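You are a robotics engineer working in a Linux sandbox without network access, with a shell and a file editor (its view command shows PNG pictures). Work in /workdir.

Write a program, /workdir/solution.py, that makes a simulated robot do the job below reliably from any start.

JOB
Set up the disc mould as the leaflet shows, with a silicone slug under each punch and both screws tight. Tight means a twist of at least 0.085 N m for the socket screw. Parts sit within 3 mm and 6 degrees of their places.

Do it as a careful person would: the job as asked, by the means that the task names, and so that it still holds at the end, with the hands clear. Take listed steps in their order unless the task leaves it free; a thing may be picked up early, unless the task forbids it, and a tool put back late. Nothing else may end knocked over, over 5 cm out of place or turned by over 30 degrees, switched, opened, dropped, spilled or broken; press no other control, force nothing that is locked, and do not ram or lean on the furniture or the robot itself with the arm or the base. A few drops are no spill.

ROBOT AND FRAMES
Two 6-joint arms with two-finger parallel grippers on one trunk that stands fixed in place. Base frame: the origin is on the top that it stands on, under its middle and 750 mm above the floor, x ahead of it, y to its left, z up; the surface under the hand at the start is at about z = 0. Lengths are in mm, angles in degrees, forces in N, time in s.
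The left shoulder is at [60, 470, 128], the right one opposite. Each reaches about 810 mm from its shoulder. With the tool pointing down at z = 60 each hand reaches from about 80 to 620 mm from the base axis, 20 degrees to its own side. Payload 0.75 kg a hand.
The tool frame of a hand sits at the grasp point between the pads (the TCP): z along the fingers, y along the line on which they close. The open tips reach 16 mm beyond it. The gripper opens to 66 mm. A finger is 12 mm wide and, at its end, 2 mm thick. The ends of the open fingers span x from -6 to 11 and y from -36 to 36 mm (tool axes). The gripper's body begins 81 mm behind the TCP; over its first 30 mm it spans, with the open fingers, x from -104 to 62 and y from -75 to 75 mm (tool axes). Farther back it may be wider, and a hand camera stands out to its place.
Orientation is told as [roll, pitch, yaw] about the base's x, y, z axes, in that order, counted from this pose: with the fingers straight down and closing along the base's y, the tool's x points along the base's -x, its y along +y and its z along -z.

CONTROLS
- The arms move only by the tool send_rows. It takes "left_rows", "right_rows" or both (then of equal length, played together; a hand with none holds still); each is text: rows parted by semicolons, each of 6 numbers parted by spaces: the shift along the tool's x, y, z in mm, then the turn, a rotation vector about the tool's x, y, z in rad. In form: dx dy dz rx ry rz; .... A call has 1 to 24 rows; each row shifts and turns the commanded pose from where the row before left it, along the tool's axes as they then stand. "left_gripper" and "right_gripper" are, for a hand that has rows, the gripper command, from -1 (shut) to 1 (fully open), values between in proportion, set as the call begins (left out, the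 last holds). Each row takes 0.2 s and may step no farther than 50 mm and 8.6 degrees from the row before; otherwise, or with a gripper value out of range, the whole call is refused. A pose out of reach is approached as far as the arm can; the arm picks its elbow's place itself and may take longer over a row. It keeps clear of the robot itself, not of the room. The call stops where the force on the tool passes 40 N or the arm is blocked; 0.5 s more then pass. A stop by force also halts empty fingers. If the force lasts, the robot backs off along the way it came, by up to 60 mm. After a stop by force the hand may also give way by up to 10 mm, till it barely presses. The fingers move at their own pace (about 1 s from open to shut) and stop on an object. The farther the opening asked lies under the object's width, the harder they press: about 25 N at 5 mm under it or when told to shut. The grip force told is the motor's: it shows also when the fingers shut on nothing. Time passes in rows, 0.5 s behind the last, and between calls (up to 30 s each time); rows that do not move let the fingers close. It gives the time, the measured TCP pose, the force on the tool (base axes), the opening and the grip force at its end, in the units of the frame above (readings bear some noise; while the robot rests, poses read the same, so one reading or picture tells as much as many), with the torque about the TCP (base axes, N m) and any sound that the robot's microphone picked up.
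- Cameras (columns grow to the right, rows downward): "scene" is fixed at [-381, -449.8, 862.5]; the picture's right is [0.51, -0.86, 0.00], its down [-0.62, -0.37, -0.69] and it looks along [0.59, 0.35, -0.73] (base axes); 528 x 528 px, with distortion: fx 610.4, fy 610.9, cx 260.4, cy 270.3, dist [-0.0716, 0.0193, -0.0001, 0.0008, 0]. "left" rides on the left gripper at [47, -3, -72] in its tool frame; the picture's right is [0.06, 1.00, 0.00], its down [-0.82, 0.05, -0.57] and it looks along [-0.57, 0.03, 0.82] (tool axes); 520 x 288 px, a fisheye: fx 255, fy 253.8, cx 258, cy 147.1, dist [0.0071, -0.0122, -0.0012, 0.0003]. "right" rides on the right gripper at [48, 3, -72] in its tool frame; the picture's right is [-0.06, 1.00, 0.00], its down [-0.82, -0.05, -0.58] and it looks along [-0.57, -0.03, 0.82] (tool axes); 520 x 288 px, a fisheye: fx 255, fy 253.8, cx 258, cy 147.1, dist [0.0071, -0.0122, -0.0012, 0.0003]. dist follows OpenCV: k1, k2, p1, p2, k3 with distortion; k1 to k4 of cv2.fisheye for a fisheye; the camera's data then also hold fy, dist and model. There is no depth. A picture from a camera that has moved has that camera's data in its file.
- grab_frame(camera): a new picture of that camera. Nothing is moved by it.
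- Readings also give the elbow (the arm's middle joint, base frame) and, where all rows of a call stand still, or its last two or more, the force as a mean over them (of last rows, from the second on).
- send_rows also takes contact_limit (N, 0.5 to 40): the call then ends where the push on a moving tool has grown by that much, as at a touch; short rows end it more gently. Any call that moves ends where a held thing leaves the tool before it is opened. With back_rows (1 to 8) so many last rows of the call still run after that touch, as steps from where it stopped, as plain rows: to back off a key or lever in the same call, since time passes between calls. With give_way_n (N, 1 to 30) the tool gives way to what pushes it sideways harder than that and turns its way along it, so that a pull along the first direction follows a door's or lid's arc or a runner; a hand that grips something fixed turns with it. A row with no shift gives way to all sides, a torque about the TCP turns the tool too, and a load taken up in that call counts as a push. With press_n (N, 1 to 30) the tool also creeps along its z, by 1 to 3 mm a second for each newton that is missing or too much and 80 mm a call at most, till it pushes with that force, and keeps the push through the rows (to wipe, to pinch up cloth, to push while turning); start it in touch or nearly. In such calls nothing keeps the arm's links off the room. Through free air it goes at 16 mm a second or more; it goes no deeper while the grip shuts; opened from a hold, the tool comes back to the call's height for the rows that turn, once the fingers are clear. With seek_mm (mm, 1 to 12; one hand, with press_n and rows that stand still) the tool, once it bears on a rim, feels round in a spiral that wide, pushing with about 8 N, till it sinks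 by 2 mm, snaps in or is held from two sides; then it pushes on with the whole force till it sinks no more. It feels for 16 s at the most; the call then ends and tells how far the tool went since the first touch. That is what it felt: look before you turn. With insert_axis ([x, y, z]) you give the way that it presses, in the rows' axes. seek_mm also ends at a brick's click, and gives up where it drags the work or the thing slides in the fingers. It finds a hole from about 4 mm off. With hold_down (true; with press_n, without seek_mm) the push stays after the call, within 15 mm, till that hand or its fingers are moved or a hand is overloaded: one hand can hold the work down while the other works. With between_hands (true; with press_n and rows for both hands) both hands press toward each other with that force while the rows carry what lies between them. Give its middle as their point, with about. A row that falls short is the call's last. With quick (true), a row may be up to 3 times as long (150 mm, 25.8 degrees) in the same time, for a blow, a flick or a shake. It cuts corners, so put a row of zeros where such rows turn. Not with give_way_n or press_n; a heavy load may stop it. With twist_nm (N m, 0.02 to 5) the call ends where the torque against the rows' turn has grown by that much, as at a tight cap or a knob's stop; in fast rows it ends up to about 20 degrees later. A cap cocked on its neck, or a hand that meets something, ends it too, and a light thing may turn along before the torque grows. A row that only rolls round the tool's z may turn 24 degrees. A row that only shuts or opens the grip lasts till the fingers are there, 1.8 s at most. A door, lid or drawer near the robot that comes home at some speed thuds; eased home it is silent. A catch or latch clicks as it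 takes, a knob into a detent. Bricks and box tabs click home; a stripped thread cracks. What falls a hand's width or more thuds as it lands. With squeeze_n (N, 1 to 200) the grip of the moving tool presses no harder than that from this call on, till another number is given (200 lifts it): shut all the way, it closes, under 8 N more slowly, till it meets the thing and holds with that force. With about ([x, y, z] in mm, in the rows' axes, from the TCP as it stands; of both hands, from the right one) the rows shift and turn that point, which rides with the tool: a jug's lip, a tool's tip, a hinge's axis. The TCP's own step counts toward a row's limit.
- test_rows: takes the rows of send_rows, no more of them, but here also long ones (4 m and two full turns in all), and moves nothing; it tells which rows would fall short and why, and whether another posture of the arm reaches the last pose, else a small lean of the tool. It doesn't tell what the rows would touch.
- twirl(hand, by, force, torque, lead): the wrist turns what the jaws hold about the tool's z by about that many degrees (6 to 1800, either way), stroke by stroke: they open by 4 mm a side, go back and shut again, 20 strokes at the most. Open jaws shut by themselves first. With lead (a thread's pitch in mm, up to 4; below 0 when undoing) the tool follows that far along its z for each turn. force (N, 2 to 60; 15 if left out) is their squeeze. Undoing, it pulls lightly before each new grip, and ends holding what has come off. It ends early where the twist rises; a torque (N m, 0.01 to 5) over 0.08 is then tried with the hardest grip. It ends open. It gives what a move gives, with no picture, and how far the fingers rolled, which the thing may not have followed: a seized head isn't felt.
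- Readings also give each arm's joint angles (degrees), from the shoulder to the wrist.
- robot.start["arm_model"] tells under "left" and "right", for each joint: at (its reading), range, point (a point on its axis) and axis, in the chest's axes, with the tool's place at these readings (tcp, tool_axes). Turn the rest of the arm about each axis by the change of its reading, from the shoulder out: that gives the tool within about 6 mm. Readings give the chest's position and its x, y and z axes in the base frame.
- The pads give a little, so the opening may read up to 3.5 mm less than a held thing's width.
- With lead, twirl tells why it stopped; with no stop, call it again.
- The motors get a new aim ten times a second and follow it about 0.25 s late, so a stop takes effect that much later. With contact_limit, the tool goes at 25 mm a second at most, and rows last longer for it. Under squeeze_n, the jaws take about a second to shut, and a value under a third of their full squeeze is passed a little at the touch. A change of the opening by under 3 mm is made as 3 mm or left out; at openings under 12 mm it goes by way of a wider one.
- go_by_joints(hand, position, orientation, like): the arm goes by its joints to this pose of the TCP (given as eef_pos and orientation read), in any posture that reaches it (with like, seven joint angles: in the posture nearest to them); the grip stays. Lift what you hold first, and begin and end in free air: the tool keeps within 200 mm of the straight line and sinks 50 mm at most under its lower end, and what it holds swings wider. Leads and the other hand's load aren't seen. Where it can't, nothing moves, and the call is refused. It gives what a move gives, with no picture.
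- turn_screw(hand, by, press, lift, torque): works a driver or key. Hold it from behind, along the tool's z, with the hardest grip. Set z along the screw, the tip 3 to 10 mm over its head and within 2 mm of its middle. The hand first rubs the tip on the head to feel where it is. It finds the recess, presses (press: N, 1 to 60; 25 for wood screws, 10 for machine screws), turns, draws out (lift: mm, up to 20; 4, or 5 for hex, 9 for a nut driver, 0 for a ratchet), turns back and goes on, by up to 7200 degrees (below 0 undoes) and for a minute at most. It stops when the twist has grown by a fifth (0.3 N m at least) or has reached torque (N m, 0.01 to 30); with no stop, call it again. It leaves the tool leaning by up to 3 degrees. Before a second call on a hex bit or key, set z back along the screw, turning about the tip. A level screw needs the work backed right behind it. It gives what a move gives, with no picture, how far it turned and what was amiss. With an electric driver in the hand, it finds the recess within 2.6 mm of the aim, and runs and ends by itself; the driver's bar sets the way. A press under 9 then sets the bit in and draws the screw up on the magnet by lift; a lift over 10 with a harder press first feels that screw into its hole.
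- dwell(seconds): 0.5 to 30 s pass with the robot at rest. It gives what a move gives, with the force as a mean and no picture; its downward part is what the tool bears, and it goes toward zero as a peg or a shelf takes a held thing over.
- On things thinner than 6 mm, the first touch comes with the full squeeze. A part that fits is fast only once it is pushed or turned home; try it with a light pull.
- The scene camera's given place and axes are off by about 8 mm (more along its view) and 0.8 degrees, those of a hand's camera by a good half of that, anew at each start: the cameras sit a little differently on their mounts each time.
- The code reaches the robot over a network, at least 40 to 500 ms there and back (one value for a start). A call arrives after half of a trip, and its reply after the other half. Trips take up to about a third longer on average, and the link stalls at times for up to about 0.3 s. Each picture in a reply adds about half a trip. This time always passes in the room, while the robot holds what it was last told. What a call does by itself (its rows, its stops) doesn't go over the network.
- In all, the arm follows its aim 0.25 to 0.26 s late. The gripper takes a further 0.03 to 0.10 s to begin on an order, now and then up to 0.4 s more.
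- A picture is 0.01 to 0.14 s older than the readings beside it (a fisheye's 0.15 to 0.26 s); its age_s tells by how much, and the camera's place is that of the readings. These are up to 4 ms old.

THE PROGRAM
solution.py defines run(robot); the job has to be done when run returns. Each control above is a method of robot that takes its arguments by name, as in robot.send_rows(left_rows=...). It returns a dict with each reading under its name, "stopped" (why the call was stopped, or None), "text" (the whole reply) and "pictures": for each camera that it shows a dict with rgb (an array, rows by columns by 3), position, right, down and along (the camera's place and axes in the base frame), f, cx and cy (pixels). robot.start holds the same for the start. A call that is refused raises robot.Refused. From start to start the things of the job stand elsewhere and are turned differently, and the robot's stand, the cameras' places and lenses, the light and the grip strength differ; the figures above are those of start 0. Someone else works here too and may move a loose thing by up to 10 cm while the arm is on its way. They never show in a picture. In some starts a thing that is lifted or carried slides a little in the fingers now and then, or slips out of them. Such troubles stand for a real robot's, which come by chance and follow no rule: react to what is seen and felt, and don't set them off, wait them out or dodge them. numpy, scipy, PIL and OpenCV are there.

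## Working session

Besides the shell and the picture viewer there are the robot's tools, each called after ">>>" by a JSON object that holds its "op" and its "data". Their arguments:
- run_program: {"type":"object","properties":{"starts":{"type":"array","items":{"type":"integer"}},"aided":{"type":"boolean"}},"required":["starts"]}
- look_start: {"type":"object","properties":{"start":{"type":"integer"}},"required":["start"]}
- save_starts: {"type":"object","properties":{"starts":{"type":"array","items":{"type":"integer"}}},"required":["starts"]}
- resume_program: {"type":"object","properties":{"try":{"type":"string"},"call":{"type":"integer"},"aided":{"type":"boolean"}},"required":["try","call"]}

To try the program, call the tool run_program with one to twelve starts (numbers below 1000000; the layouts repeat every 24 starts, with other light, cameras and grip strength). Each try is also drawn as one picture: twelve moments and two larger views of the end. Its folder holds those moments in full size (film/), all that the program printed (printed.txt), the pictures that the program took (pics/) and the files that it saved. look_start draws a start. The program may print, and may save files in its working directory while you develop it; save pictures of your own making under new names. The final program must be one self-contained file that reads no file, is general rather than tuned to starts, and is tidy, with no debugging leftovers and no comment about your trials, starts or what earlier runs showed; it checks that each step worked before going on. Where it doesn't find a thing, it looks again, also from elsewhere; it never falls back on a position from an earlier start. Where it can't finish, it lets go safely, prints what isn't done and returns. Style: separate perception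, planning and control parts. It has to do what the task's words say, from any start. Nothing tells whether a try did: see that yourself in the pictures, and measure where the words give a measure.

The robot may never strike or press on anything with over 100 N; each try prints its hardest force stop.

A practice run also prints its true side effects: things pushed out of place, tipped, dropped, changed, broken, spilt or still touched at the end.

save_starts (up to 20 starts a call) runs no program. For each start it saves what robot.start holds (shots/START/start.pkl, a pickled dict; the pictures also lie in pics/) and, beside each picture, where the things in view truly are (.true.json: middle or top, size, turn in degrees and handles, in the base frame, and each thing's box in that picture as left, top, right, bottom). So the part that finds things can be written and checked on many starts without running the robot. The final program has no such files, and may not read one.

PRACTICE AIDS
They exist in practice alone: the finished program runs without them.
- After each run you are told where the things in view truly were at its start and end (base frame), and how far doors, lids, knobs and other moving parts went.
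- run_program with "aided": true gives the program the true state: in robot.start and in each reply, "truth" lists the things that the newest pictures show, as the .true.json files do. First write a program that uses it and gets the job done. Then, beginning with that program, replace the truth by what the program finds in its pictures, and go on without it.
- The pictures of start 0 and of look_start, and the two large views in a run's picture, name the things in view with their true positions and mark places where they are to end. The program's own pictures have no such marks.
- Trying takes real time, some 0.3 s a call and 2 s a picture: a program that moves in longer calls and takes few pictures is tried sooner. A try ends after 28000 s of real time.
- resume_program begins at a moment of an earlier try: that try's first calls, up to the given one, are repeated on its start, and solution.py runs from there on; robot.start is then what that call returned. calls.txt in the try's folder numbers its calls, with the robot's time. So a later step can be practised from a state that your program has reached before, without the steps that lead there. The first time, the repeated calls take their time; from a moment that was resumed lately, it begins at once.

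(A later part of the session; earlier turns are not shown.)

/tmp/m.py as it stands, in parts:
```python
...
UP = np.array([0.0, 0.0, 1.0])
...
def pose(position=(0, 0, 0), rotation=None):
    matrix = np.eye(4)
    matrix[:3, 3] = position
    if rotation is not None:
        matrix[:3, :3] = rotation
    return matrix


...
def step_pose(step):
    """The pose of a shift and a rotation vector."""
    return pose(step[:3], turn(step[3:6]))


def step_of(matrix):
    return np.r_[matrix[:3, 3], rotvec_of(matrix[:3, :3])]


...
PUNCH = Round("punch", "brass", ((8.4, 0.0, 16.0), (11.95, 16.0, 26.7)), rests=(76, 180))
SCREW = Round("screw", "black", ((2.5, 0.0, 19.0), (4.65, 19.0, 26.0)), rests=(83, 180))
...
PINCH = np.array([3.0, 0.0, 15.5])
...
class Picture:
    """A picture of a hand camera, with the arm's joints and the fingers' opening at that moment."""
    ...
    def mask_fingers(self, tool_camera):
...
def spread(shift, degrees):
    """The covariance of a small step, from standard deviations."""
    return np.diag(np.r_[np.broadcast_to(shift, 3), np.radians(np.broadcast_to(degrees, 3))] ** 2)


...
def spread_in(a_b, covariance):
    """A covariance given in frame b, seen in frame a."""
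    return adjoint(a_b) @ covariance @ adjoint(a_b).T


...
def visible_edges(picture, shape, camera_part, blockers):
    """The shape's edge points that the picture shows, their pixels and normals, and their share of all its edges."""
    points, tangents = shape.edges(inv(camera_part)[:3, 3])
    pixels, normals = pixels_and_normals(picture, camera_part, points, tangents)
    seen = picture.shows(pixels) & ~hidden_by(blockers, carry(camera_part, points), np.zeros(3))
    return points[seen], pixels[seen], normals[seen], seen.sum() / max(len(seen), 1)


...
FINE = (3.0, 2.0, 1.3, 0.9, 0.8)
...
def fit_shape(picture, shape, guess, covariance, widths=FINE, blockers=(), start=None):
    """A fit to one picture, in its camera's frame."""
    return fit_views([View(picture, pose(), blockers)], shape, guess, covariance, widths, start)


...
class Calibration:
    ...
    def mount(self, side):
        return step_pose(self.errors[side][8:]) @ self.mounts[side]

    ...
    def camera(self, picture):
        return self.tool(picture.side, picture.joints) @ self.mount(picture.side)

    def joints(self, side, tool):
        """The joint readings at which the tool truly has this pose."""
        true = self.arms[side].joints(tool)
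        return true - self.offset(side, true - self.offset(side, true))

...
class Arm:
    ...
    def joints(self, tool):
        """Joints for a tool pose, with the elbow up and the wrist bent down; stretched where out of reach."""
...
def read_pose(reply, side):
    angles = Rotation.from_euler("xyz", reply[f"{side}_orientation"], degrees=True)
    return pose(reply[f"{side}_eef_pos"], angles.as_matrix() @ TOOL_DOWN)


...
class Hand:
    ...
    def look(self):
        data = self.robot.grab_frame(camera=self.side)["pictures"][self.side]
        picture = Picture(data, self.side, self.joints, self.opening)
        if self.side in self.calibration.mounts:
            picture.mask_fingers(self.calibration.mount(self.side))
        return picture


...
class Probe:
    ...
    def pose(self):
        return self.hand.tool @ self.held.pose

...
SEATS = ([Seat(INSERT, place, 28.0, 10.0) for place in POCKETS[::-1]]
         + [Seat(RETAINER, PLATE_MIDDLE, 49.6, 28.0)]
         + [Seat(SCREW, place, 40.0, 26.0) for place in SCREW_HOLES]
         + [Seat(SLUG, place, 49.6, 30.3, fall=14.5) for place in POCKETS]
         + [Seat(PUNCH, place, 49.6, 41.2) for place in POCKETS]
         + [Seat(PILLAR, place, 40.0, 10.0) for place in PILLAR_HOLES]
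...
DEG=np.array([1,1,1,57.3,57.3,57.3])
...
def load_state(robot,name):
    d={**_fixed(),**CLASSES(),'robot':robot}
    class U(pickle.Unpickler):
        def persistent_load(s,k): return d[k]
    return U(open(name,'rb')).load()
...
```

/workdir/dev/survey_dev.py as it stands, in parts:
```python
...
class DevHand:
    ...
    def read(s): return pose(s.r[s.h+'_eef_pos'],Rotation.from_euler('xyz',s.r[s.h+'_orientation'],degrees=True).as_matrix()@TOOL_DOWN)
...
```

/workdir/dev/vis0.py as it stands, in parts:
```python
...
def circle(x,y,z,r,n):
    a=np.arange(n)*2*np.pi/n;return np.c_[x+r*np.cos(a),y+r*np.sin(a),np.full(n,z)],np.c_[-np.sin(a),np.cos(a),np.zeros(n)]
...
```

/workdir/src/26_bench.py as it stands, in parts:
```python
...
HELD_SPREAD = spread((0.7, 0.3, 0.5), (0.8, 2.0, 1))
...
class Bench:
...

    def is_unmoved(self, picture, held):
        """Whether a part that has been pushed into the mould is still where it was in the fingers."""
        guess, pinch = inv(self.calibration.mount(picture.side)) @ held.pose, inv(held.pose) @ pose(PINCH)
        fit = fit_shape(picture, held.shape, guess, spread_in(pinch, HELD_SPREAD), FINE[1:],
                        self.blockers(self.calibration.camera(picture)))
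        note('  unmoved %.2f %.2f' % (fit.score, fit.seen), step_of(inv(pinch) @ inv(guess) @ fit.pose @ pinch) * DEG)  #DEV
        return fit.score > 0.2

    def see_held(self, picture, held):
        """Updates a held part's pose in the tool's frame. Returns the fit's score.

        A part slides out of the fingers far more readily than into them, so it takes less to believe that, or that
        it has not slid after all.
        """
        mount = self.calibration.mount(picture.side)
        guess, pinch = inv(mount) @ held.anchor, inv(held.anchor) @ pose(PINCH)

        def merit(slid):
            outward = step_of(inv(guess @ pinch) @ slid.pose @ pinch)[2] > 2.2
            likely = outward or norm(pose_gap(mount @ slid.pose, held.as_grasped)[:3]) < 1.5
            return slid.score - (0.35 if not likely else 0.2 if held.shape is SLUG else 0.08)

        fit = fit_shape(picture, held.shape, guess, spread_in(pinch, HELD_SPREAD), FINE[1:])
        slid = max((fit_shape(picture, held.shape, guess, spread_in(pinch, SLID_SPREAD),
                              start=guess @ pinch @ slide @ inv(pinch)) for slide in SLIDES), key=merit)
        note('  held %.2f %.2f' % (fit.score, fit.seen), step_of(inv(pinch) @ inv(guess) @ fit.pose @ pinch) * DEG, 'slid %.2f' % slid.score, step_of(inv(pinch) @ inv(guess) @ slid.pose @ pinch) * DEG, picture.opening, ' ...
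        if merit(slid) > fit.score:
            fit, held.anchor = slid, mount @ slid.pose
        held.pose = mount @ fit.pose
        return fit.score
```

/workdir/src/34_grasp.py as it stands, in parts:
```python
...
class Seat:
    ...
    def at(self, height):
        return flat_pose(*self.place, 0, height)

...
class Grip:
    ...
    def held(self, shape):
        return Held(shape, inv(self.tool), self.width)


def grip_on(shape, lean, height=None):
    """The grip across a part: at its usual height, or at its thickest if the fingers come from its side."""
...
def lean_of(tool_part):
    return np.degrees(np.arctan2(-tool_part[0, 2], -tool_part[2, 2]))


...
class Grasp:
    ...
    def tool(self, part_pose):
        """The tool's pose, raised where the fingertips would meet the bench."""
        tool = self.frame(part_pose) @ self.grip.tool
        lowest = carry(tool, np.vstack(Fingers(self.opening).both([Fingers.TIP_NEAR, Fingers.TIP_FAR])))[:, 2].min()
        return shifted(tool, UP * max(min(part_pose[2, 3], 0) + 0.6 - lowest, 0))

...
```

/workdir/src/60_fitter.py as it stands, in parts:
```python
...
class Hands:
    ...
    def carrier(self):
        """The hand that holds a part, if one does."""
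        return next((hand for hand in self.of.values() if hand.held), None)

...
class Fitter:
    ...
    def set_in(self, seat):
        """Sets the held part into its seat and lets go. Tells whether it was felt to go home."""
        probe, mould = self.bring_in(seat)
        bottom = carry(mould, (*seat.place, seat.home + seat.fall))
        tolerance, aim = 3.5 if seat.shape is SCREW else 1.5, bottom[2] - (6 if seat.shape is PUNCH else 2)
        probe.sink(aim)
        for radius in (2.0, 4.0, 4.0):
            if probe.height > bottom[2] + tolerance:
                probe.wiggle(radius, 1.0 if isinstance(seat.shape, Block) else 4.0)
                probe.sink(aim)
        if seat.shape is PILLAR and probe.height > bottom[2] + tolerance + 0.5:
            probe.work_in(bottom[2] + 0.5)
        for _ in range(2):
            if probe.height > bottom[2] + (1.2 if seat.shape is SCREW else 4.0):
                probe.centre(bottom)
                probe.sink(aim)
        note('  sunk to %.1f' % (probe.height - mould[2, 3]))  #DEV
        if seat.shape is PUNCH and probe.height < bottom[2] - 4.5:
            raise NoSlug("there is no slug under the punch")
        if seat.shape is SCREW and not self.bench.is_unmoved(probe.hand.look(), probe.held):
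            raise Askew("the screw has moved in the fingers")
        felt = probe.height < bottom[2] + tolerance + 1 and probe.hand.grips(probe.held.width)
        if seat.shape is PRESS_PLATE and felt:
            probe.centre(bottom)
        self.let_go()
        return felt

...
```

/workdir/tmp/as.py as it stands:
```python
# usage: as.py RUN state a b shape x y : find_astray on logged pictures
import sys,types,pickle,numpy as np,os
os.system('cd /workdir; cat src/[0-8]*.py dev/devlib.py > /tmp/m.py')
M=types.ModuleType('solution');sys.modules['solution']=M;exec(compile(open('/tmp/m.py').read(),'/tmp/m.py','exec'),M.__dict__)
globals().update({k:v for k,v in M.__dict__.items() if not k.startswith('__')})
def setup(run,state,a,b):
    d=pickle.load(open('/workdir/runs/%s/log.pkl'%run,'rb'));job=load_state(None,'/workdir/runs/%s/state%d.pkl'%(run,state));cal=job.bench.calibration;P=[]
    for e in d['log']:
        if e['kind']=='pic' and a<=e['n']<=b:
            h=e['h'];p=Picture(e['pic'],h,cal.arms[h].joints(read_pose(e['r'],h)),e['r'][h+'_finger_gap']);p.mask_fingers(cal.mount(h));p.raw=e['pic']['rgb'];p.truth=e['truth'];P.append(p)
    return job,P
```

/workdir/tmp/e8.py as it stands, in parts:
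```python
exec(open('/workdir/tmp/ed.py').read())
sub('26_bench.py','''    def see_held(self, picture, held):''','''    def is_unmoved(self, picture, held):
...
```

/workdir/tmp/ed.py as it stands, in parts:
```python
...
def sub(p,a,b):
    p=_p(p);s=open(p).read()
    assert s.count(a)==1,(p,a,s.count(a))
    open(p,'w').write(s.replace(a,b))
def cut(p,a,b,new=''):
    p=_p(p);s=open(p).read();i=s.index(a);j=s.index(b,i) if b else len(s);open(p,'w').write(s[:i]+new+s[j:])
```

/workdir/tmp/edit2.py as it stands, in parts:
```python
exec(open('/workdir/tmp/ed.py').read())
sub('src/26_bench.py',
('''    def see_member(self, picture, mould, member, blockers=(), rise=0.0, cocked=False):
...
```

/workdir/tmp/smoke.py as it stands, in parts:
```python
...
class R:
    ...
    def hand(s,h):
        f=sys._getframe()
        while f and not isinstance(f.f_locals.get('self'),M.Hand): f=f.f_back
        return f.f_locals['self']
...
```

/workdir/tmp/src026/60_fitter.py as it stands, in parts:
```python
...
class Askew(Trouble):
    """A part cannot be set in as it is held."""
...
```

```bash
cd /workdir; ls runs/041_start108/state7* runs/041_start104/state7*; cat > tmp/hv.py <<'E'
exec(open('/workdir/tmp/as.py').read())
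import cv2
def load(run,state,a,b):
    d=pickle.load(open('/workdir/runs/%s/log.pkl'%run,'rb'));job=load_state(None,'/workdir/runs/%s/%s.pkl'%(run,state));cal=job.bench.calibration;P=[]
    for e in d['log']:
        if e['kind']=='pic' and a<=e['n']<=b:
            h=e['h'];p=Picture(e['pic'],h,cal.arms[h].joints(read_pose(e['r'],h)),e['r'][h+'_finger_gap']);p.mask_fingers(cal.mount(h));p.raw=e['pic']['rgb'];p.truth=e['truth'];p.n=e['n'];P.append(p)
    return job,P
def draw(p,shape,poses,Z=7,box=(225,85,295,155)):
    x0,y0,x1,y1=box
    im=cv2.resize((255*(np.asarray(p.raw)[y0:y1,x0:x1,::-1]/255.)**0.55).astype(np.uint8),None,fx=Z,fy=Z,interpolation=cv2.INTER_CUBIC)
    for cp,c in zip(poses,[(0,255,0),(0,0,255),(255,255,0)]):
        pts,pix,_,_=visible_edges(p,shape,cp,())
        for u,v in pix: cv2.circle(im,(int((u-x0+.5)*Z),int((v-y0+.5)*Z)),1,c,-1)
    return im
if __name__=='__main__' and len(sys.argv)>1:
  ims=[]
  for run,st,a,b in (('041_start101','state7_462',457,463),('041_start108','state7_472',467,473)):
    job,P=load(run,st,a,b);held=job.hands.carrier.held;m=job.bench.calibration.mount('right')
    print(step_of(held.as_grasped)*DEG,step_of(held.pose)*DEG,lean_of(held.as_grasped),lean_of(held.pose))
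    for p in P:
        pinch=inv(held.as_grasped)@pose(PINCH)
        f=fit_shape(p,SCREW,inv(m)@held.as_grasped,spread_in(pinch,HELD_SPREAD),FINE[1:])
        ims.append(np.vstack([draw(p,SCREW,[f.pose]),draw(p,SCREW,[inv(m)@held.pose])]))
  cv2.imwrite('/workdir/tmp/v.png',np.hstack([ims[k] for k in (0,1,3,4)]))
E
python tmp/hv.py 1
```

```text
runs/041_start104/state7_454.pkl
runs/041_start104/state7_484.pkl
runs/041_start104/state7_506.pkl
runs/041_start108/state7_426.pkl
runs/041_start108/state7_452.pkl
runs/041_start108/state7_472.pkl
[-12.77   0.    28.33   0.   132.01  -0.  ] [ -8.41   0.02  38.87   0.04 148.68  -0.04] -48.0 -31.332753015760876
[-12.9   -0.    29.31  -0.   132.01   0.  ] [ -8.69   0.07  38.71  -0.   149.79   0.02] -48.00000000000001 -30.216532210588422
```

View /workdir/tmp/v.png

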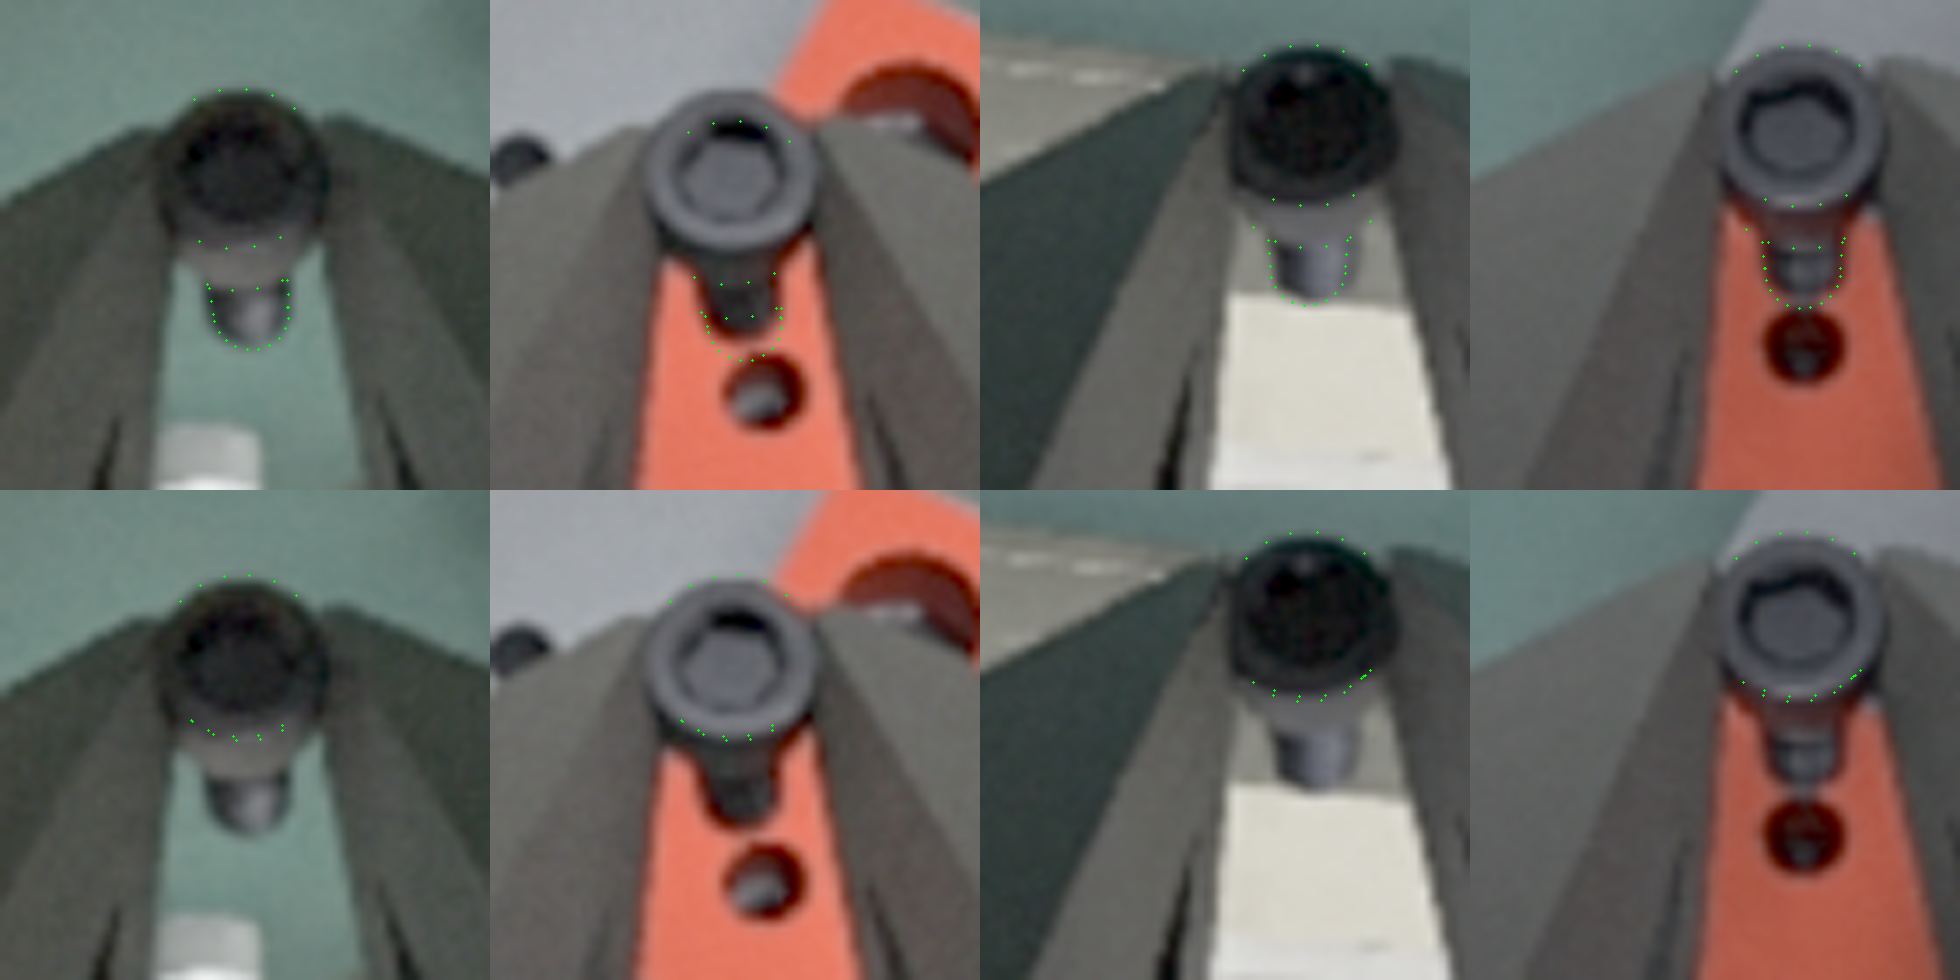

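```bash
cd /workdir; cat > tmp/pv.py <<'E'
exec(open('/workdir/tmp/hv.py').read().split("if __name__")[0])
import glob,re,json,time
from PIL import Image
def test(B,p,held):
    guess, pinch = inv(B.calibration.mount(p.side)) @ held.pose, inv(held.pose) @ pose(PINCH)
    blockers=B.blockers(B.calibration.camera(p))
    fit = fit_shape(p, SCREW, guess, spread_in(pinch, HELD_SPREAD), FINE[1:], blockers)
    head=pose(UP*22.5)@pose(rotation=pinch[:3,:3])
    out=[]
    for a in range(-75,76,15):
        if abs(a)<10: continue
        g=guess@head@step_pose((0,0,0,0,np.radians(a),0))@inv(head)
        f=fit_shape(p,SCREW,g,spread_in(head,spread((2,.5,2),(2,6,3))),FINE)
        ang=np.degrees(step_of(inv(head)@inv(guess)@f.pose@head)[4])
        out.append((round(float(f.support),1),round(float(f.score),2),f.points,round(ang)))
    return (round(float(fit.support),1),round(float(fit.score),2),fit.points),sorted(out)[::-1][:2]
for run in sorted(glob.glob('/workdir/runs/041_*')):
    name=run.split('/')[-1]
    ns=[int(l.split()[0]) for l in open(run+'/notes.txt') if 'unmoved' in l]
    sts=sorted((int(f.split('_')[-1][:-4]),f.split('/')[-1][:-4]) for f in glob.glob(run+'/state*'))
    for n in ns:
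        st=[s for k,s in sts if k<n][-1]
        job,P=load(name,st,n,n);p=P[0];B=job.bench;tool=B.calibration.tool('right' if p.side=='right' else 'left',p.joints)
        lean=lean_of(inv(tool));held=grip_on(SCREW,lean).held(SCREW)
        print(name,n,round(lean),*test(B,p,held))
job=load_state(None,'/workdir/runs/041_start81/state7_427.pkl');B=job.bench
data=json.load(open('/workdir/runs/040_start81/pics/384_right.json'));data['rgb']=np.array(Image.open('/workdir/runs/040_start81/pics/384_right.png').convert('RGB'))
rd={'right_eef_pos':[145.4,-121.8,61.2],'right_orientation':[0,1.2,70.1]}
p=Picture(data,'right',B.calibration.arms['right'].joints(read_pose(rd,'right')),8.6);p.mask_fingers(B.calibration.mount('right'))
print('81 bad',*test(B,p,grip_on(SCREW,0).held(SCREW)))
E
python tmp/pv.py; python -c "
import cv2,numpy as np
a=[cv2.imread('/workdir/runs/'+f) for f in ('039_start81/pics/364_right.png','040_start81/pics/384_right.png')]
cv2.imwrite('/workdir/tmp/v.png',np.hstack([cv2.resize((255*(i[60:190,195:325]/255.)**.6).astype(np.uint8),None,fx=4,fy=4,interpolation=cv2.INTER_CUBIC) for i in a]))"
```

```text
041_start101 374 0 (0.9, 0.52, 13) [(3.0, 0.61, 19, -40), (-0.0, 0.0, 0, -30)]
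041_start101 511 -30 (-0.0, 0.0, 0) [(-0.3, 0.44, 27, 17), (-1.4, 0.41, 38, -78)]
041_start102 380 0 (2.7, 0.63, 15) [(4.2, 0.63, 23, -41), (2.8, 0.56, 26, -11)]
041_start102 492 -29 (-0.0, 0.0, 0) [(4.0, 0.66, 19, 13), (-1.7, 0.4, 33, -31)]
041_start103 423 0 (1.6, 0.55, 16) [(4.4, 0.67, 20, -27), (4.2, 0.62, 25, -41)]
041_start103 554 -32 (-2.5, 0.29, 16) [(0.6, 0.48, 21, 16), (-3.8, 0.28, 23, -13)]
041_start104 451 9 (0.5, 0.48, 15) [(2.7, 0.64, 14, -39), (0.3, 0.48, 13, -28)]
041_start104 586 -29 (-2.3, 0.27, 13) [(1.4, 0.55, 14, 9), (-1.5, 0.4, 29, 22)]
041_start105 383 0 (3.7, 0.71, 14) [(9.0, 0.75, 30, -8), (3.7, 0.64, 20, -41)]
041_start105 482 -32 (-2.8, 0.22, 12) [(1.6, 0.57, 14, 12), (-1.0, 0.4, 21, -19)]
041_start106 426 1 (3.2, 0.66, 15) [(5.4, 0.79, 16, -28), (5.3, 0.67, 24, -41)]
041_start106 512 -28 (-0.0, 0.0, 0) [(5.2, 0.62, 30, 23), (5.2, 0.61, 32, 28)]
041_start107 371 0 (-0.2, 0.44, 15) [(4.5, 0.62, 26, -43), (2.5, 0.68, 11, -29)]
041_start107 474 -40 (5.5, 0.91, 12) [(5.6, 0.92, 12, 13), (5.2, 0.74, 18, 21)]
041_start108 423 0 (2.1, 0.59, 15) [(4.5, 0.6, 29, -44), (2.3, 0.61, 14, -31)]
041_start108 495 -28 (-1.7, 0.28, 10) [(3.4, 0.55, 36, -42), (-0.8, 0.42, 30, 19)]
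041_start109 434 -2 (3.4, 0.69, 14) [(7.6, 0.75, 25, -44), (5.8, 0.55, 59, 63)]
041_start110 377 -1 (2.6, 0.62, 15) [(6.4, 0.74, 22, -38), (3.7, 0.76, 12, -29)]
041_start110 438 -50 (-0.1, 0.45, 15) [(5.1, 0.82, 14, 18), (4.9, 0.63, 27, 38)]
041_start111 421 -1 (2.0, 0.58, 15) [(3.1, 0.6, 20, -39), (2.9, 0.59, 20, -16)]
041_start81 424 0 (2.9, 0.66, 14) [(5.9, 0.67, 27, -43), (3.9, 0.78, 12, -29)]
81 bad (-2.6, 0.29, 16) [(4.4, 0.79, 13, -29), (2.0, 0.59, 14, -17)]
```

View /workdir/tmp/v.png

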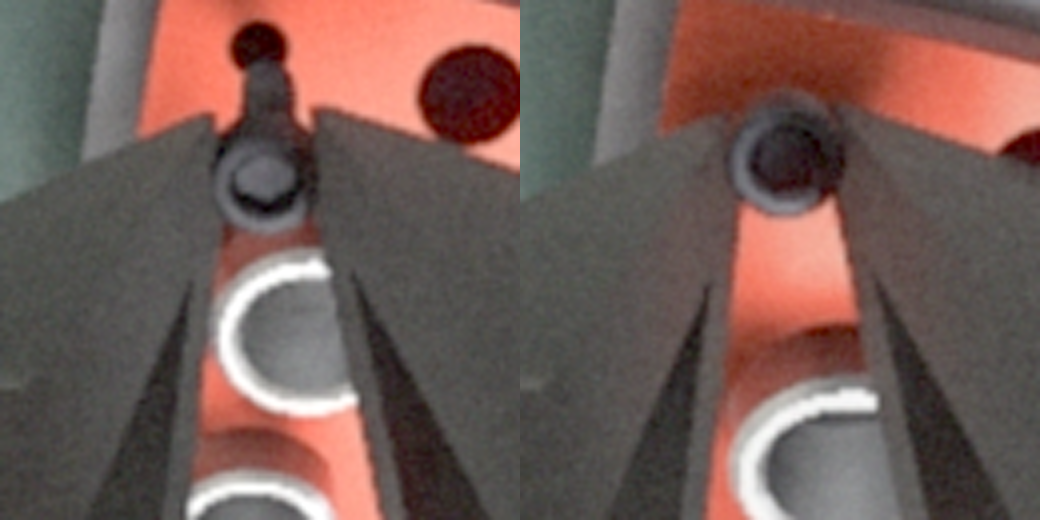

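```bash
cd /workdir; for f in runs/03[0-8]_*/notes.txt runs/02[5-9]_*/notes.txt; do awk -v f=$f '/== set in the screw/{s=1} /== (start|tighten|set in the slug)/{s=0} s&&/sunk to/{print $4}' $f; done | sort -n | tr '\n' ' '; cat >> tmp/pv.py <<'E'
print(B.calibration.tool('right',p.joints)@grip_on(SCREW,0).held(SCREW).pose, B.mould.pose@SEATS[5].at(26))
E
python tmp/pv.py | tail -9; sed -n 360,390p runs/039_start81/calls.txt | cut -c1-260
```

```text
22.2 24.8 25.1 25.2 25.3 25.4 25.4 25.4 25.4 25.5 25.5 25.6 25.6 25.7 25.7 25.7 25.7 25.8 25.8 25.8 25.8 25.8 25.8 25.9 25.9 25.9 26.0 26.0 26.0 26.1 26.2 26.2 26.2 26.2 26.2 26.3 26.3 26.3 26.4 26.4 26.5 26.6 26.6 26.6 26.6 26.6 26.7 26.7 26.7 26.7 26.7 26.7 26.8 26.8 26.8 26.8 26.9 26.9 26.9 26.9 27.0 27.0 27.1 27.1 27.2 27.2 27.3 27.3 27.4 27.4 27.5 27.5 27.6 27.6 27.6 27.7 27.8 28.0 28.0 28.1 28.1 28.2 28.2 28.3 28.3 28.6 28.6 28.6 28.6 28.7 28.8 29.2 29.2 29.4 041_start81 424 0 (2.9, 0.66, 14) [(5.9, 0.67, 27, -43), (3.9, 0.78, 12, -29)]
81 bad (-2.6, 0.29, 16) [(4.4, 0.79, 13, -29), (2.0, 0.59, 14, -17)]
[[   0.32   -0.95   -0.01  143.09]
 [   0.95    0.32    0.03 -126.98]
 [  -0.02   -0.02    1.     24.51]
 [   0.      0.      0.      1.  ]] [[  -0.56    0.83    0.    141.3 ]
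 [  -0.83   -0.56    0.   -128.26]
 [   0.      0.      1.     26.  ]
 [   0.      0.      0.      1.  ]]
360 469.5 s send_rows
361 470.7 s send_rows
362 471.9 s send_rows
363 472.7 s send_rows
364 474.7 s send_rows
365 475.6 s go_by_joints
366 479.9 s send_rows
367 480.0 s grab_frame
368 481.0 s go_by_joints
369 482.6 s send_rows
370 482.7 s grab_frame
371 483.7 s go_by_joints
372 485.5 s send_rows
373 485.6 s grab_frame
374 486.5 s go_by_joints
375 489.7 s send_rows
376 489.8 s grab_frame
377 491.5 s send_rows
378 493.5 s send_rows
379 494.3 s go_by_joints
380 497.5 s send_rows
381 499.7 s send_rows
382 500.6 s go_by_joints
383 502.8 s send_rows
384 502.8 s grab_frame
385 503.7 s go_by_joints
386 506.5 s send_rows
387 506.6 s grab_frame
388 507.4 s go_by_joints
389 511.4 s send_rows
390 511.5 s grab_frame
```

```bash
cd /workdir; for f in runs/03[0-8]_*/notes.txt runs/02[5-9]_*/notes.txt; do awk -v f=$f '/== set in the screw/{s=1} /== (start|tighten|set in the slug)/{s=0} s&&/sunk to/&&$4<25.25{print f,$0}' $f; done; python - <<'E'
import json,glob
print(open('/workdir/runs/040_start81/printed.txt').read()[-3000:])
E
```

```text
runs/033_start2/notes.txt  392   sunk to 22.2
runs/034_start43/notes.txt  398   sunk to 24.8
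runs/037_start53/notes.txt  324   sunk to 25.1
runs/037_start58/notes.txt  316   sunk to 25.2
{'right_eef_pos': [145.4, -121.8, 61.2], 'right_orientation': [0.0, 1.2, 70.1], 'right_ft_force': [0.2, -0.5, 9.5], 'right_moment': [-0.33, 0.04, 0.01], 'right_finger_gap': 8.6, 'right_gripper_force': 30.2, 'right_elbow': [84.9, -368.1, 414.8]}
[{'name': 'socket screw', 'centre': [200.0, 0.0, 36.0], 'size': [10.0, 10.0, 26.0], 'yaw': 46.0, 'tilt': 0, 'foot_top_z': [23.0, 49.0]}]
```

```bash
cd /workdir; awk '$1>=345 && $1<=420' runs/033_start2/notes.txt | cut -c1-170 | grep -v ' gap .* miss' | head -50; echo; awk '$1>=380 && $1<=408' runs/034_start43/notes.txt | cut -c1-170 | grep -v ' gap .* miss' | head -30
```

```text
 345 cands screw [([230.0, -104.0], 83, 133, 0.84)]
 345  take screw right -48 180 [ 238.38 -113.33    2.48] 83
 350   spare screw 0.76 1.00 [ 0.17 -0.86  0.05 -0.02 -0.02 -1.33]
 352   spare screw 0.73 1.00 [-0.34 -1.01 -0.02  0.03  0.03 -1.79]
 361   shut 8.7 32.7 [-1.26  2.17  0.35]
 363   held 0.74 0.61 [-0.18  0.03 -0.13 -0.37 -1.06 -0.65] slid 0.61 [-1.1  -0.13  3.33 -0.25 10.15 -0.57] 8.7 
 366   held 0.78 0.61 [-0.13  0.07 -0.12 -0.3  -0.78 -0.53] slid 0.87 [-0.94 -0.08  3.9   0.14 17.01  0.35] 8.5 ADOPT
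 366   group bolster 0.77 0.30 [-0.75 -0.21 -0.46 -0.26 -0.25 -0.2 ]
 366   target 0.95 0.22 [-0.05 -0.12 -0.03]
 366 TROUBLE Trouble the screw has turned in the fingers
 366 == set in the screw at (56.0, 13.0) recover
 368 == set in the screw at (56.0, 13.0) 
 369   held 0.90 0.55 [-0.02  0.02  0.03  0.02  0.73  0.02] slid 0.92 [-0.3   0.07  0.45 -0.09  2.17 -0.06] 8.5 
 372   held 0.76 0.58 [-0.14 -0.14  0.01  0.07  0.71  0.04] slid 0.79 [-0.45 -0.2   0.45  0.23  2.16  0.17] 8.5 
 372   group bolster 0.83 0.38 [-0.14 -0.26  0.19 -0.21 -0.12 -0.01]
 372   target 0.94 0.18 [-0.18 -0.04 -0.02]
 374   held 0.54 0.58 [-0.15 -0.09 -0.01  0.03  0.28  0.  ] slid 0.61 [-0.1  -0.   -4.04 -0.03 -1.95 -0.05] 8.5 
 374   group bolster 0.87 0.35 [ 0.2   0.23 -0.3  -0.37 -0.31 -0.16]
 374   target 0.93 0.17 [-0.16 -0.08 -0.01]
 374   peck (0, 0) [-0.13  1.61  9.78  0.84  0.23  0.26]
 385      sunk 10.1 lag 3.5 10.6
 387      sunk 8.9 lag 4.5 11.7
 392      sunk -1.8 lag 2.6 6.1
 392   sunk to 22.2
 395 == set in the slug at (-48.0, 0.0) 
 395  take slug right 0 60 [312.76 -88.49   0.  ] 0
 399   spare slug 0.92 1.00 [ 0.54 -1.12  0.03 -0.   -0.01 -0.  ]
 401   spare slug 0.90 1.00 [-0.03  0.1   0.07  0.01 -0.04 -0.  ]
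 405   shut 14.4 33.4 [-0.2  -0.24 -0.53]
 407   held 0.74 0.55 [-0.19 -0.09 -0.08  0.02 -0.43  0.01] slid 0.84 [  2.78   0.07  -4.15   0.55 -20.32  -0.01] 14.4 
 410 FORCED DROP slug 45 [270.01 -57.73  64.78]
 412 TROUBLE Trouble DROP
 412 == set in the slug at (-48.0, 0.0) recover
 415 == set in the slug at (-48.0, 0.0) 

 381   held 0.77 0.62 [-0.44  0.34 -0.07 -1.34 -0.86 -0.03] slid 0.81 [-0.49  0.13 -0.04 -2.52 -0.8  -0.03] 8.7 
 384   held 0.77 0.62 [-0.5   0.34 -0.11 -1.24 -0.41 -0.03] slid 0.63 [-0.34  0.38  4.35 -1.58 -5.77 -0.09] 8.7 
 384   group bolster 0.73 0.26 [-0.44  0.38  0.75  0.85 -0.41 -0.33]
 384   target 0.95 0.27 [-0.01 -0.59 -0.08]
 386   held 0.77 0.62 [-0.44  0.38 -0.07 -1.22  0.21 -0.03] slid 0.70 [ 0.98  0.76  2.9  -0.58 -6.98 -0.18] 8.7 
 386   group bolster 0.72 0.21 [ 0.47  1.28  0.07  0.86 -0.38 -0.09]
 386   target 0.91 0.25 [ 0.05 -0.54 -0.15]
 386   peck (0, 0) [-0.54  1.22  8.43 -0.58  0.19  0.13]
 398      sunk 0.8 lag 3.4 14.5
 398   sunk to 24.8
 401 == start the screw at (56.0, 13.0) 
 401  turn right 190.68759086440718 -49.31240913559283
 405   group bolster 0.79 0.53 [-0.08  0.22  0.66  0.05 -0.25 -0.22]
 405   screw 0.70 0.67 [ 0.01 -0.06 -0.8 ] 26.0 []
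```

```bash
cd /workdir; cat runs/040_start81/solution.py | head -20; cat runs/040_start81/calls.txt | tail -5;  ls runs/040_start81/pics | tail -3; awk '$1>=295 && $1<=345' runs/039_start81/calls.txt | tr '\n' ';'; ls runs/039_start81/pics | grep right | awk -F_ '$1>330 && $1<400' | tr '\n' ' '
```

```text
def run(robot):
    s=robot.start
    print({k:s[k] for k in s if k.startswith('right') and 'joint' not in k})
    r=robot.grab_frame(camera='right')
    print([t for t in r.get('truth',[]) if 'screw' in t['name']])
343 450.3 s send_rows
344 451.1 s send_rows
345 451.9 s send_rows
346 452.7 s send_rows
347 452.8 s grab_frame
384_right.json
384_right.png
295 392.1 s send_rows;296 392.9 s send_rows;297 393.7 s send_rows;298 394.4 s send_rows;299 395.6 s send_rows;300 398.9 s send_rows;301 400.3 s send_rows;302 403.5 s send_rows;303 404.3 s go_by_joints;304 405.5 s send_rows;305 408.7 s send_rows;306 410.5 s send_rows;307 413.7 s send_rows;308 414.9 s send_rows;309 415.0 s grab_frame;310 416.7 s send_rows;311 418.4 s send_rows;312 419.2 s go_by_joints;313 424.0 s send_rows;314 424.1 s grab_frame;315 425.5 s send_rows;316 425.6 s grab_frame;317 427.1 s send_rows;318 427.9 s send_rows;319 428.7 s send_rows;320 429.5 s send_rows;321 430.7 s send_rows;322 432.7 s send_rows;323 432.8 s grab_frame;324 433.9 s go_by_joints;325 436.3 s send_rows;326 436.4 s grab_frame;327 437.9 s send_rows;328 438.0 s grab_frame;329 439.2 s send_rows;330 440.0 s send_rows;331 440.8 s send_rows;332 441.5 s send_rows;333 442.3 s send_rows;334 443.1 s send_rows;335 443.9 s send_rows;336 444.7 s send_rows;337 445.5 s send_rows;338 446.3 s send_rows;339 447.1 s send_rows;340 447.9 s send_rows;341 448.7 s send_rows;342 449.5 s send_rows;343 450.3 s send_rows;344 451.1 s send_rows;345 451.9 s send_rows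;344_right.json 344_right.png 349_right.json 349_right.png 351_right.json 351_right.png 359_right.json 359_right.png 362_right.json 362_right.png 364_right.json 364_right.png 390_right.json 390_right.png 
```

```bash
cd /workdir; python - <<'E'
exec(open('/workdir/tmp/ed.py').read())
cut('src/26_bench.py','    def is_unmoved(','    def see_held(','')
E
grep -n 'is_unmoved\|def see_held' src/*.py; cat tmp/ed.py; for b in 030 031 032 034 035 036 037 038; do n=$(ls -d runs/${b}_* 2>/dev/null | wc -l); f=$(cat runs/${b}_*/notes.txt 2>/dev/null | grep -c FORCED); echo "== $b runs $n forced $f"; [ $f = 0 ] && grep -H TROUBLE runs/${b}_*/notes.txt | sed 's/runs\///; s/.notes.txt//' | cut -c1-110 | head -30; done
```

```text
src/26_bench.py:345:    def is_unmoved(self, picture, held):
src/26_bench.py:353:    def see_held(self, picture, held):
src/60_fitter.py:271:    def see_held(self, picture):
src/60_fitter.py:355:        if seat.shape is SCREW and not self.bench.is_unmoved(probe.hand.look(), probe.held):
def _p(p): return p if p.startswith('/') else '/workdir/src/'+p
def sub(p,a,b):
    p=_p(p);s=open(p).read()
    assert s.count(a)==1,(p,a,s.count(a))
    open(p,'w').write(s.replace(a,b))
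def cut(p,a,b,new=''):
    p=_p(p);s=open(p).read();i=s.index(a);j=s.index(b,i) if b else len(s);open(p,'w').write(s[:i]+new+s[j:])
== 030 runs 1 forced 0
== 031 runs 4 forced 0
031_start13: 227 TROUBLE Trouble the left arm was stopped in row 7 (left hand): the held thing left the tool; 
031_start13: 763 TROUBLE Askew this grasp of the slug does not suit its seat
031_start13:1027 TROUBLE Trouble the right arm was stopped in row 7 (right hand): the held thing left the tool
031_start14: 758 TROUBLE Askew this grasp of the slug does not suit its seat
031_start15:  96 TROUBLE Trouble the left arm was stopped in row 5 (left hand): the held thing left the tool; 
031_start15: 776 TROUBLE Askew this grasp of the slug does not suit its seat
031_start15:1048 TROUBLE Askew the punch does not go in
031_start15:1066 TROUBLE Trouble the punch is not home
031_start16:  84 TROUBLE Absent the insert is not where it was
031_start16: 183 TROUBLE Trouble the left arm was stopped in row 5 (left hand): the held thing left the tool; 
031_start16:1076 TROUBLE Trouble the left arm was stopped in row 6 (left hand): the held thing left the tool; 
== 032 runs 10 forced 0
== 034 runs 12 forced 0
034_start41: 747 TROUBLE Askew this grasp of the slug does not suit its seat
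034_start42: 960 TROUBLE Askew this grasp of the slug does not suit its seat
034_start43: 123 TROUBLE Absent the insert is not where it was
034_start43: 232 TROUBLE Trouble the left arm was stopped in row 6 (left hand): the held thing left the tool; 
034_start43: 809 TROUBLE Askew this grasp of the slug does not suit its seat
034_start43: 960 TROUBLE Askew this grasp of the punch does not suit its seat
034_start44: 682 TROUBLE Askew this grasp of the slug does not suit its seat
034_start44: 758 TROUBLE Absent the fingers have missed the slug
034_start44: 779 TROUBLE Absent the fingers have missed the slug
034_start44: 800 TROUBLE Absent the fingers have missed the slug
034_start44: 826 TROUBLE Absent the fingers have missed the slug
034_start44: 847 TROUBLE Absent the fingers have missed the slug
034_start44: 869 TROUBLE Absent the fingers have missed the slug
034_start44: 926 TROUBLE Askew this grasp of the slug does not suit its seat
034_start44:1025 TROUBLE Absent the punch is not where it was
034_start44:1126 TROUBLE Askew this grasp of the punch does not suit its seat
034_start46: 770 TROUBLE Askew this grasp of the slug does not suit its seat
034_start47: 678 TROUBLE Askew this grasp of the slug does not suit its seat
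034_start47: 786 TROUBLE Trouble the fingers do not get to the slug
034_start47: 804 TROUBLE Absent the fingers have missed the slug
034_start47: 842 TROUBLE Trouble the fingers do not get to the slug
034_start47: 857 TROUBLE Askew this grasp of the slug does not suit its seat
034_start47: 885 TROUBLE Askew this grasp of the slug does not suit its seat
034_start47: 912 TROUBLE Askew this grasp of the slug does not suit its seat
034_start48: 125 TROUBLE Absent the insert is not where it was
034_start48: 847 TROUBLE Askew this grasp of the slug does not suit its seat
034_start48: 906 TROUBLE Askew this grasp of the slug does not suit its seat
034_start49: 283 TROUBLE Absent the fingers find no screw's head
034_start49: 297 TROUBLE Trouble the screw is not home
034_start49: 414 TROUBLE Trouble the fingers do not get to the screw
== 035 runs 1 forced 0
== 036 runs 1 forced 0
== 037 runs 12 forced 0
037_start53: 132 TROUBLE Trouble the left arm was stopped in row 5 (left hand): the held thing left the tool; 
037_start53: 933 TROUBLE Askew this grasp of the punch does not suit its seat
037_start53:1066 TROUBLE Trouble the pillar is not home
037_start53:1137 TROUBLE Trouble the pillar is not home
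037_start53:1217 TROUBLE Trouble the pillar is not home
037_start53:1296 TROUBLE Trouble the pillar is not home
037_start53:1368 TROUBLE Trouble the pillar is not home
037_start53:1453 TROUBLE Trouble the pillar is not home
037_start53:1528 TROUBLE Trouble the pillar is not home
037_start53:1612 TROUBLE Trouble the pillar is not home
037_start53:1756 TROUBLE Trouble the pillar is not home
037_start53:1841 TROUBLE Trouble the pillar is not home
037_start53:1921 TROUBLE Trouble the pillar is not home
037_start53:2000 TROUBLE Trouble the pillar is not home
037_start53:2081 TROUBLE Trouble the pillar is not home
037_start54: 713 TROUBLE Askew this grasp of the slug does not suit its seat
037_start54: 775 TROUBLE Askew this grasp of the slug does not suit its seat
037_start55: 925 TROUBLE Askew this grasp of the slug does not suit its seat
037_start56: 219 TROUBLE Absent the insert is not where it was
037_start56:1433 TROUBLE Trouble the press plate lies off its place
037_start57: 724 TROUBLE Askew this grasp of the slug does not suit its seat
037_start58: 218 TROUBLE Trouble the left arm was stopped in row 5 (left hand): the held thing left the tool; 
037_start59: 901 TROUBLE Askew this grasp of the slug does not suit its seat
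037_start59:1202 TROUBLE Trouble the right arm was stopped in row 5 (right hand): the held thing left the tool
037_start60: 766 TROUBLE Askew this grasp of the slug does not suit its seat
037_start62: 199 TROUBLE Trouble the left arm was stopped in row 5 (left hand): the held thing left the tool; 
037_start62: 271 TROUBLE Trouble the left arm was stopped in row 5 (left hand): the held thing left the tool; 
037_start62: 303 TROUBLE Trouble the left arm was stopped in row 7 (left hand): the held thing left the tool; 
037_start62: 914 TROUBLE Askew this grasp of the slug does not suit its seat
037_start63: 885 TROUBLE Askew this grasp of the slug does not suit its seat
== 038 runs 12 forced 0
038_start65: 839 TROUBLE Askew this grasp of the slug does not suit its seat
038_start66: 863 TROUBLE Trouble the screw does not go down
038_start66:1003 TROUBLE Trouble the screw does not go down
038_start66:1145 TROUBLE Trouble the screw does not go down
038_start66:1306 TROUBLE Trouble the screw does not go down
038_start66:1444 TROUBLE Trouble the screw does not go down
038_start66:1582 TROUBLE Trouble the screw does not go down
038_start66:1720 TROUBLE Trouble the screw does not go down
038_start66:1861 TROUBLE Trouble the screw does not go down
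038_start66:2009 TROUBLE Trouble the screw does not go down
038_start66:2141 TROUBLE Trouble the screw does not go down
038_start66:2277 TROUBLE Trouble the screw does not go down
038_start66:2413 TROUBLE Trouble the screw does not go down
038_start66:2549 TROUBLE Trouble the screw does not go down
038_start66:2678 TROUBLE Trouble the screw does not go down
038_start67: 126 TROUBLE Absent the insert is not where it was
038_start67: 842 TROUBLE Trouble the screw does not go down
038_start67: 972 TROUBLE Trouble the screw does not go down
038_start67:1104 TROUBLE Trouble the screw does not go down
038_start67:1217 TROUBLE Trouble the screw does not go down
038_start67:1360 TROUBLE Trouble the screw does not go down
038_start67:1510 TROUBLE Trouble the screw does not go down
038_start67:1654 TROUBLE Trouble the screw does not go down
038_start67:1802 TROUBLE Trouble the screw does not go down
038_start67:1949 TROUBLE Trouble the screw does not go down
038_start67:2093 TROUBLE Trouble the screw does not go down
038_start67:2247 TROUBLE Trouble the screw does not go down
038_start67:2372 TROUBLE Trouble the screw does not go down
038_start67:2526 TROUBLE Trouble the screw does not go down
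038_start67:2656 TROUBLE Trouble the screw does not go downTraceback (most recent call last):
  File "<stdin>", line 2, in <module>
  File "<string>", line 7, in cut
FileNotFoundError: [Errno 2] No such file or directory: '/workdir/src/src/26_bench.py'
```

```bash
cd /workdir; python - <<'E'
exec(open('/workdir/tmp/ed.py').read())
cut('26_bench.py','    def is_unmoved(','    def see_held(','')
sub('60_fitter.py','''        if seat.shape is SCREW and not self.bench.is_unmoved(probe.hand.look(), probe.held):
            raise Askew("the screw has moved in the fingers")
''','''        if seat.shape is SCREW and probe.height < bottom[2] - 2.3:
            raise Askew("the screw has given way in the fingers")
''')
sub('60_fitter.py','bottom[2] - (6 if seat.shape is PUNCH else 2)','bottom[2] - {PUNCH: 6, SCREW: 4}.get(seat.shape, 2)')
sub('26_bench.py','''        it has not slid after all.
''','''        it has not slid after all. A pose that matches well only by hiding most of its edges counts for less.
''')
sub('26_bench.py','''            return slid.score - (0.35''','''            shown = min(1.25 * slid.points / max(fit.points, 1), 1)
            return slid.score * shown - (0.35''')
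E
grep -n -A22 'def see_held' src/26_bench.py | cut -c1-130; python - <<'E'
import glob,re,collections
C=collections.Counter();runs=0
for f in sorted(glob.glob('/workdir/runs/0[23]*/notes.txt')):
    t=open(f).read()
    if 'FORCED' in t or 'thermometer' not in t: continue
    runs+=1;step=None
    for l in t.split('\n'):
        if '==' in l: step=l.split('the ')[1].split(' at')[0] if 'the ' in l else step
        if 'TROUBLE' in l and ('left the tool' in l or 'slipped out' in l): C[step]+=1; print(f[14:26],step,l[:100]) if step not in('insert',) else 0
print(runs,C)
E
```

```text
345:    def see_held(self, picture, held):
346-        """Updates a held part's pose in the tool's frame. Returns the fit's score.
347-
348-        A part slides out of the fingers far more readily than into them, so it takes less to believe that, or that
349-        it has not slid after all. A pose that matches well only by hiding most of its edges counts for less.
350-        """
351-        mount = self.calibration.mount(picture.side)
352-        guess, pinch = inv(mount) @ held.anchor, inv(held.anchor) @ pose(PINCH)
353-
354-        def merit(slid):
355-            outward = step_of(inv(guess @ pinch) @ slid.pose @ pinch)[2] > 2.2
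356-            likely = outward or norm(pose_gap(mount @ slid.pose, held.as_grasped)[:3]) < 1.5
357-            shown = min(1.25 * slid.points / max(fit.points, 1), 1)
358-            return slid.score * shown - (0.35 if not likely else 0.2 if held.shape is SLUG else 0.08)
359-
360-        fit = fit_shape(picture, held.shape, guess, spread_in(pinch, HELD_SPREAD), FINE[1:])
361-        slid = max((fit_shape(picture, held.shape, guess, spread_in(pinch, SLID_SPREAD),
362-                              start=guess @ pinch @ slide @ inv(pinch)) for slide in SLIDES), key=merit)
363-        note('  held %.2f %.2f' % (fit.score, fit.seen), step_of(inv(pinch) @ inv(guess) @ fit.pose @ pinch) * DEG, 'slid %.2f
364-        if merit(slid) > fit.score:
365-            fit, held.anchor = slid, mount @ slid.pose
366-        held.pose = mount @ fit.pose
367-        return fit.score
022_start0/n None  680 TROUBLE the right arm was stopped: stopped in row 1 (right hand): the held thing left the tool;
023_start5/n None  215 TROUBLE Bump the left arm was stopped: stopped in row 7 (left hand): the held thing left the to
023_start5/n None  920 TROUBLE Bump the left arm was stopped: stopped in row 5 (left hand): the held thing left the to
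026_start3/n None  173 TROUBLE Bump the left arm was stopped: stopped in row 6 (left hand): the held thing left the to
026_start5/n None  858 TROUBLE Bump the left arm was stopped: stopped in row 7 (left hand): the held thing left the to
026_start6/n None  961 TROUBLE Bump the right arm was stopped: stopped in row 6 (right hand): the held thing left the 
026_start9/n None  985 TROUBLE Bump the right arm was stopped: stopped in row 6 (right hand): the held thing left the 
026_start9/n None 1083 TROUBLE Bump the left arm was stopped: stopped in row 3 (left hand): the held thing left the to
031_start13/ retainer plate  227 TROUBLE Trouble the left arm was stopped in row 7 (left hand): the held thing left the tool; th
031_start13/ pillar 1027 TROUBLE Trouble the right arm was stopped in row 7 (right hand): the held thing left the tool; 
031_start16/ press plate 1076 TROUBLE Trouble the left arm was stopped in row 6 (left hand): the held thing left the tool; th
034_start43/ retainer plate  232 TROUBLE Trouble the left arm was stopped in row 6 (left hand): the held thing left the tool; th
037_start58/ retainer plate  218 TROUBLE Trouble the left arm was stopped in row 5 (left hand): the held thing left the tool; th
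037_start59/ thermometer 1202 TROUBLE Trouble the right arm was stopped in row 5 (right hand): the held thing left the tool; 
037_start62/ retainer plate  271 TROUBLE Trouble the left arm was stopped in row 5 (left hand): the held thing left the tool; th
037_start62/ retainer plate  303 TROUBLE Trouble the left arm was stopped in row 7 (left hand): the held thing left the tool; th
037_start63/ punch  950 TROUBLE Trouble the right arm was stopped in row 7 (right hand): the held thing left the tool; 
038_start72/ punch 1087 TROUBLE Trouble the right arm was stopped in row 6 (right hand): the held thing left the tool; 
038_start73/ punch 1006 TROUBLE Trouble the right arm was stopped in row 5 (right hand): the held thing left the tool; 
51 Counter({None: 8, 'insert': 6, 'retainer plate': 5, 'punch': 3, 'pillar': 1, 'press plate': 1, 'thermometer': 1})
```

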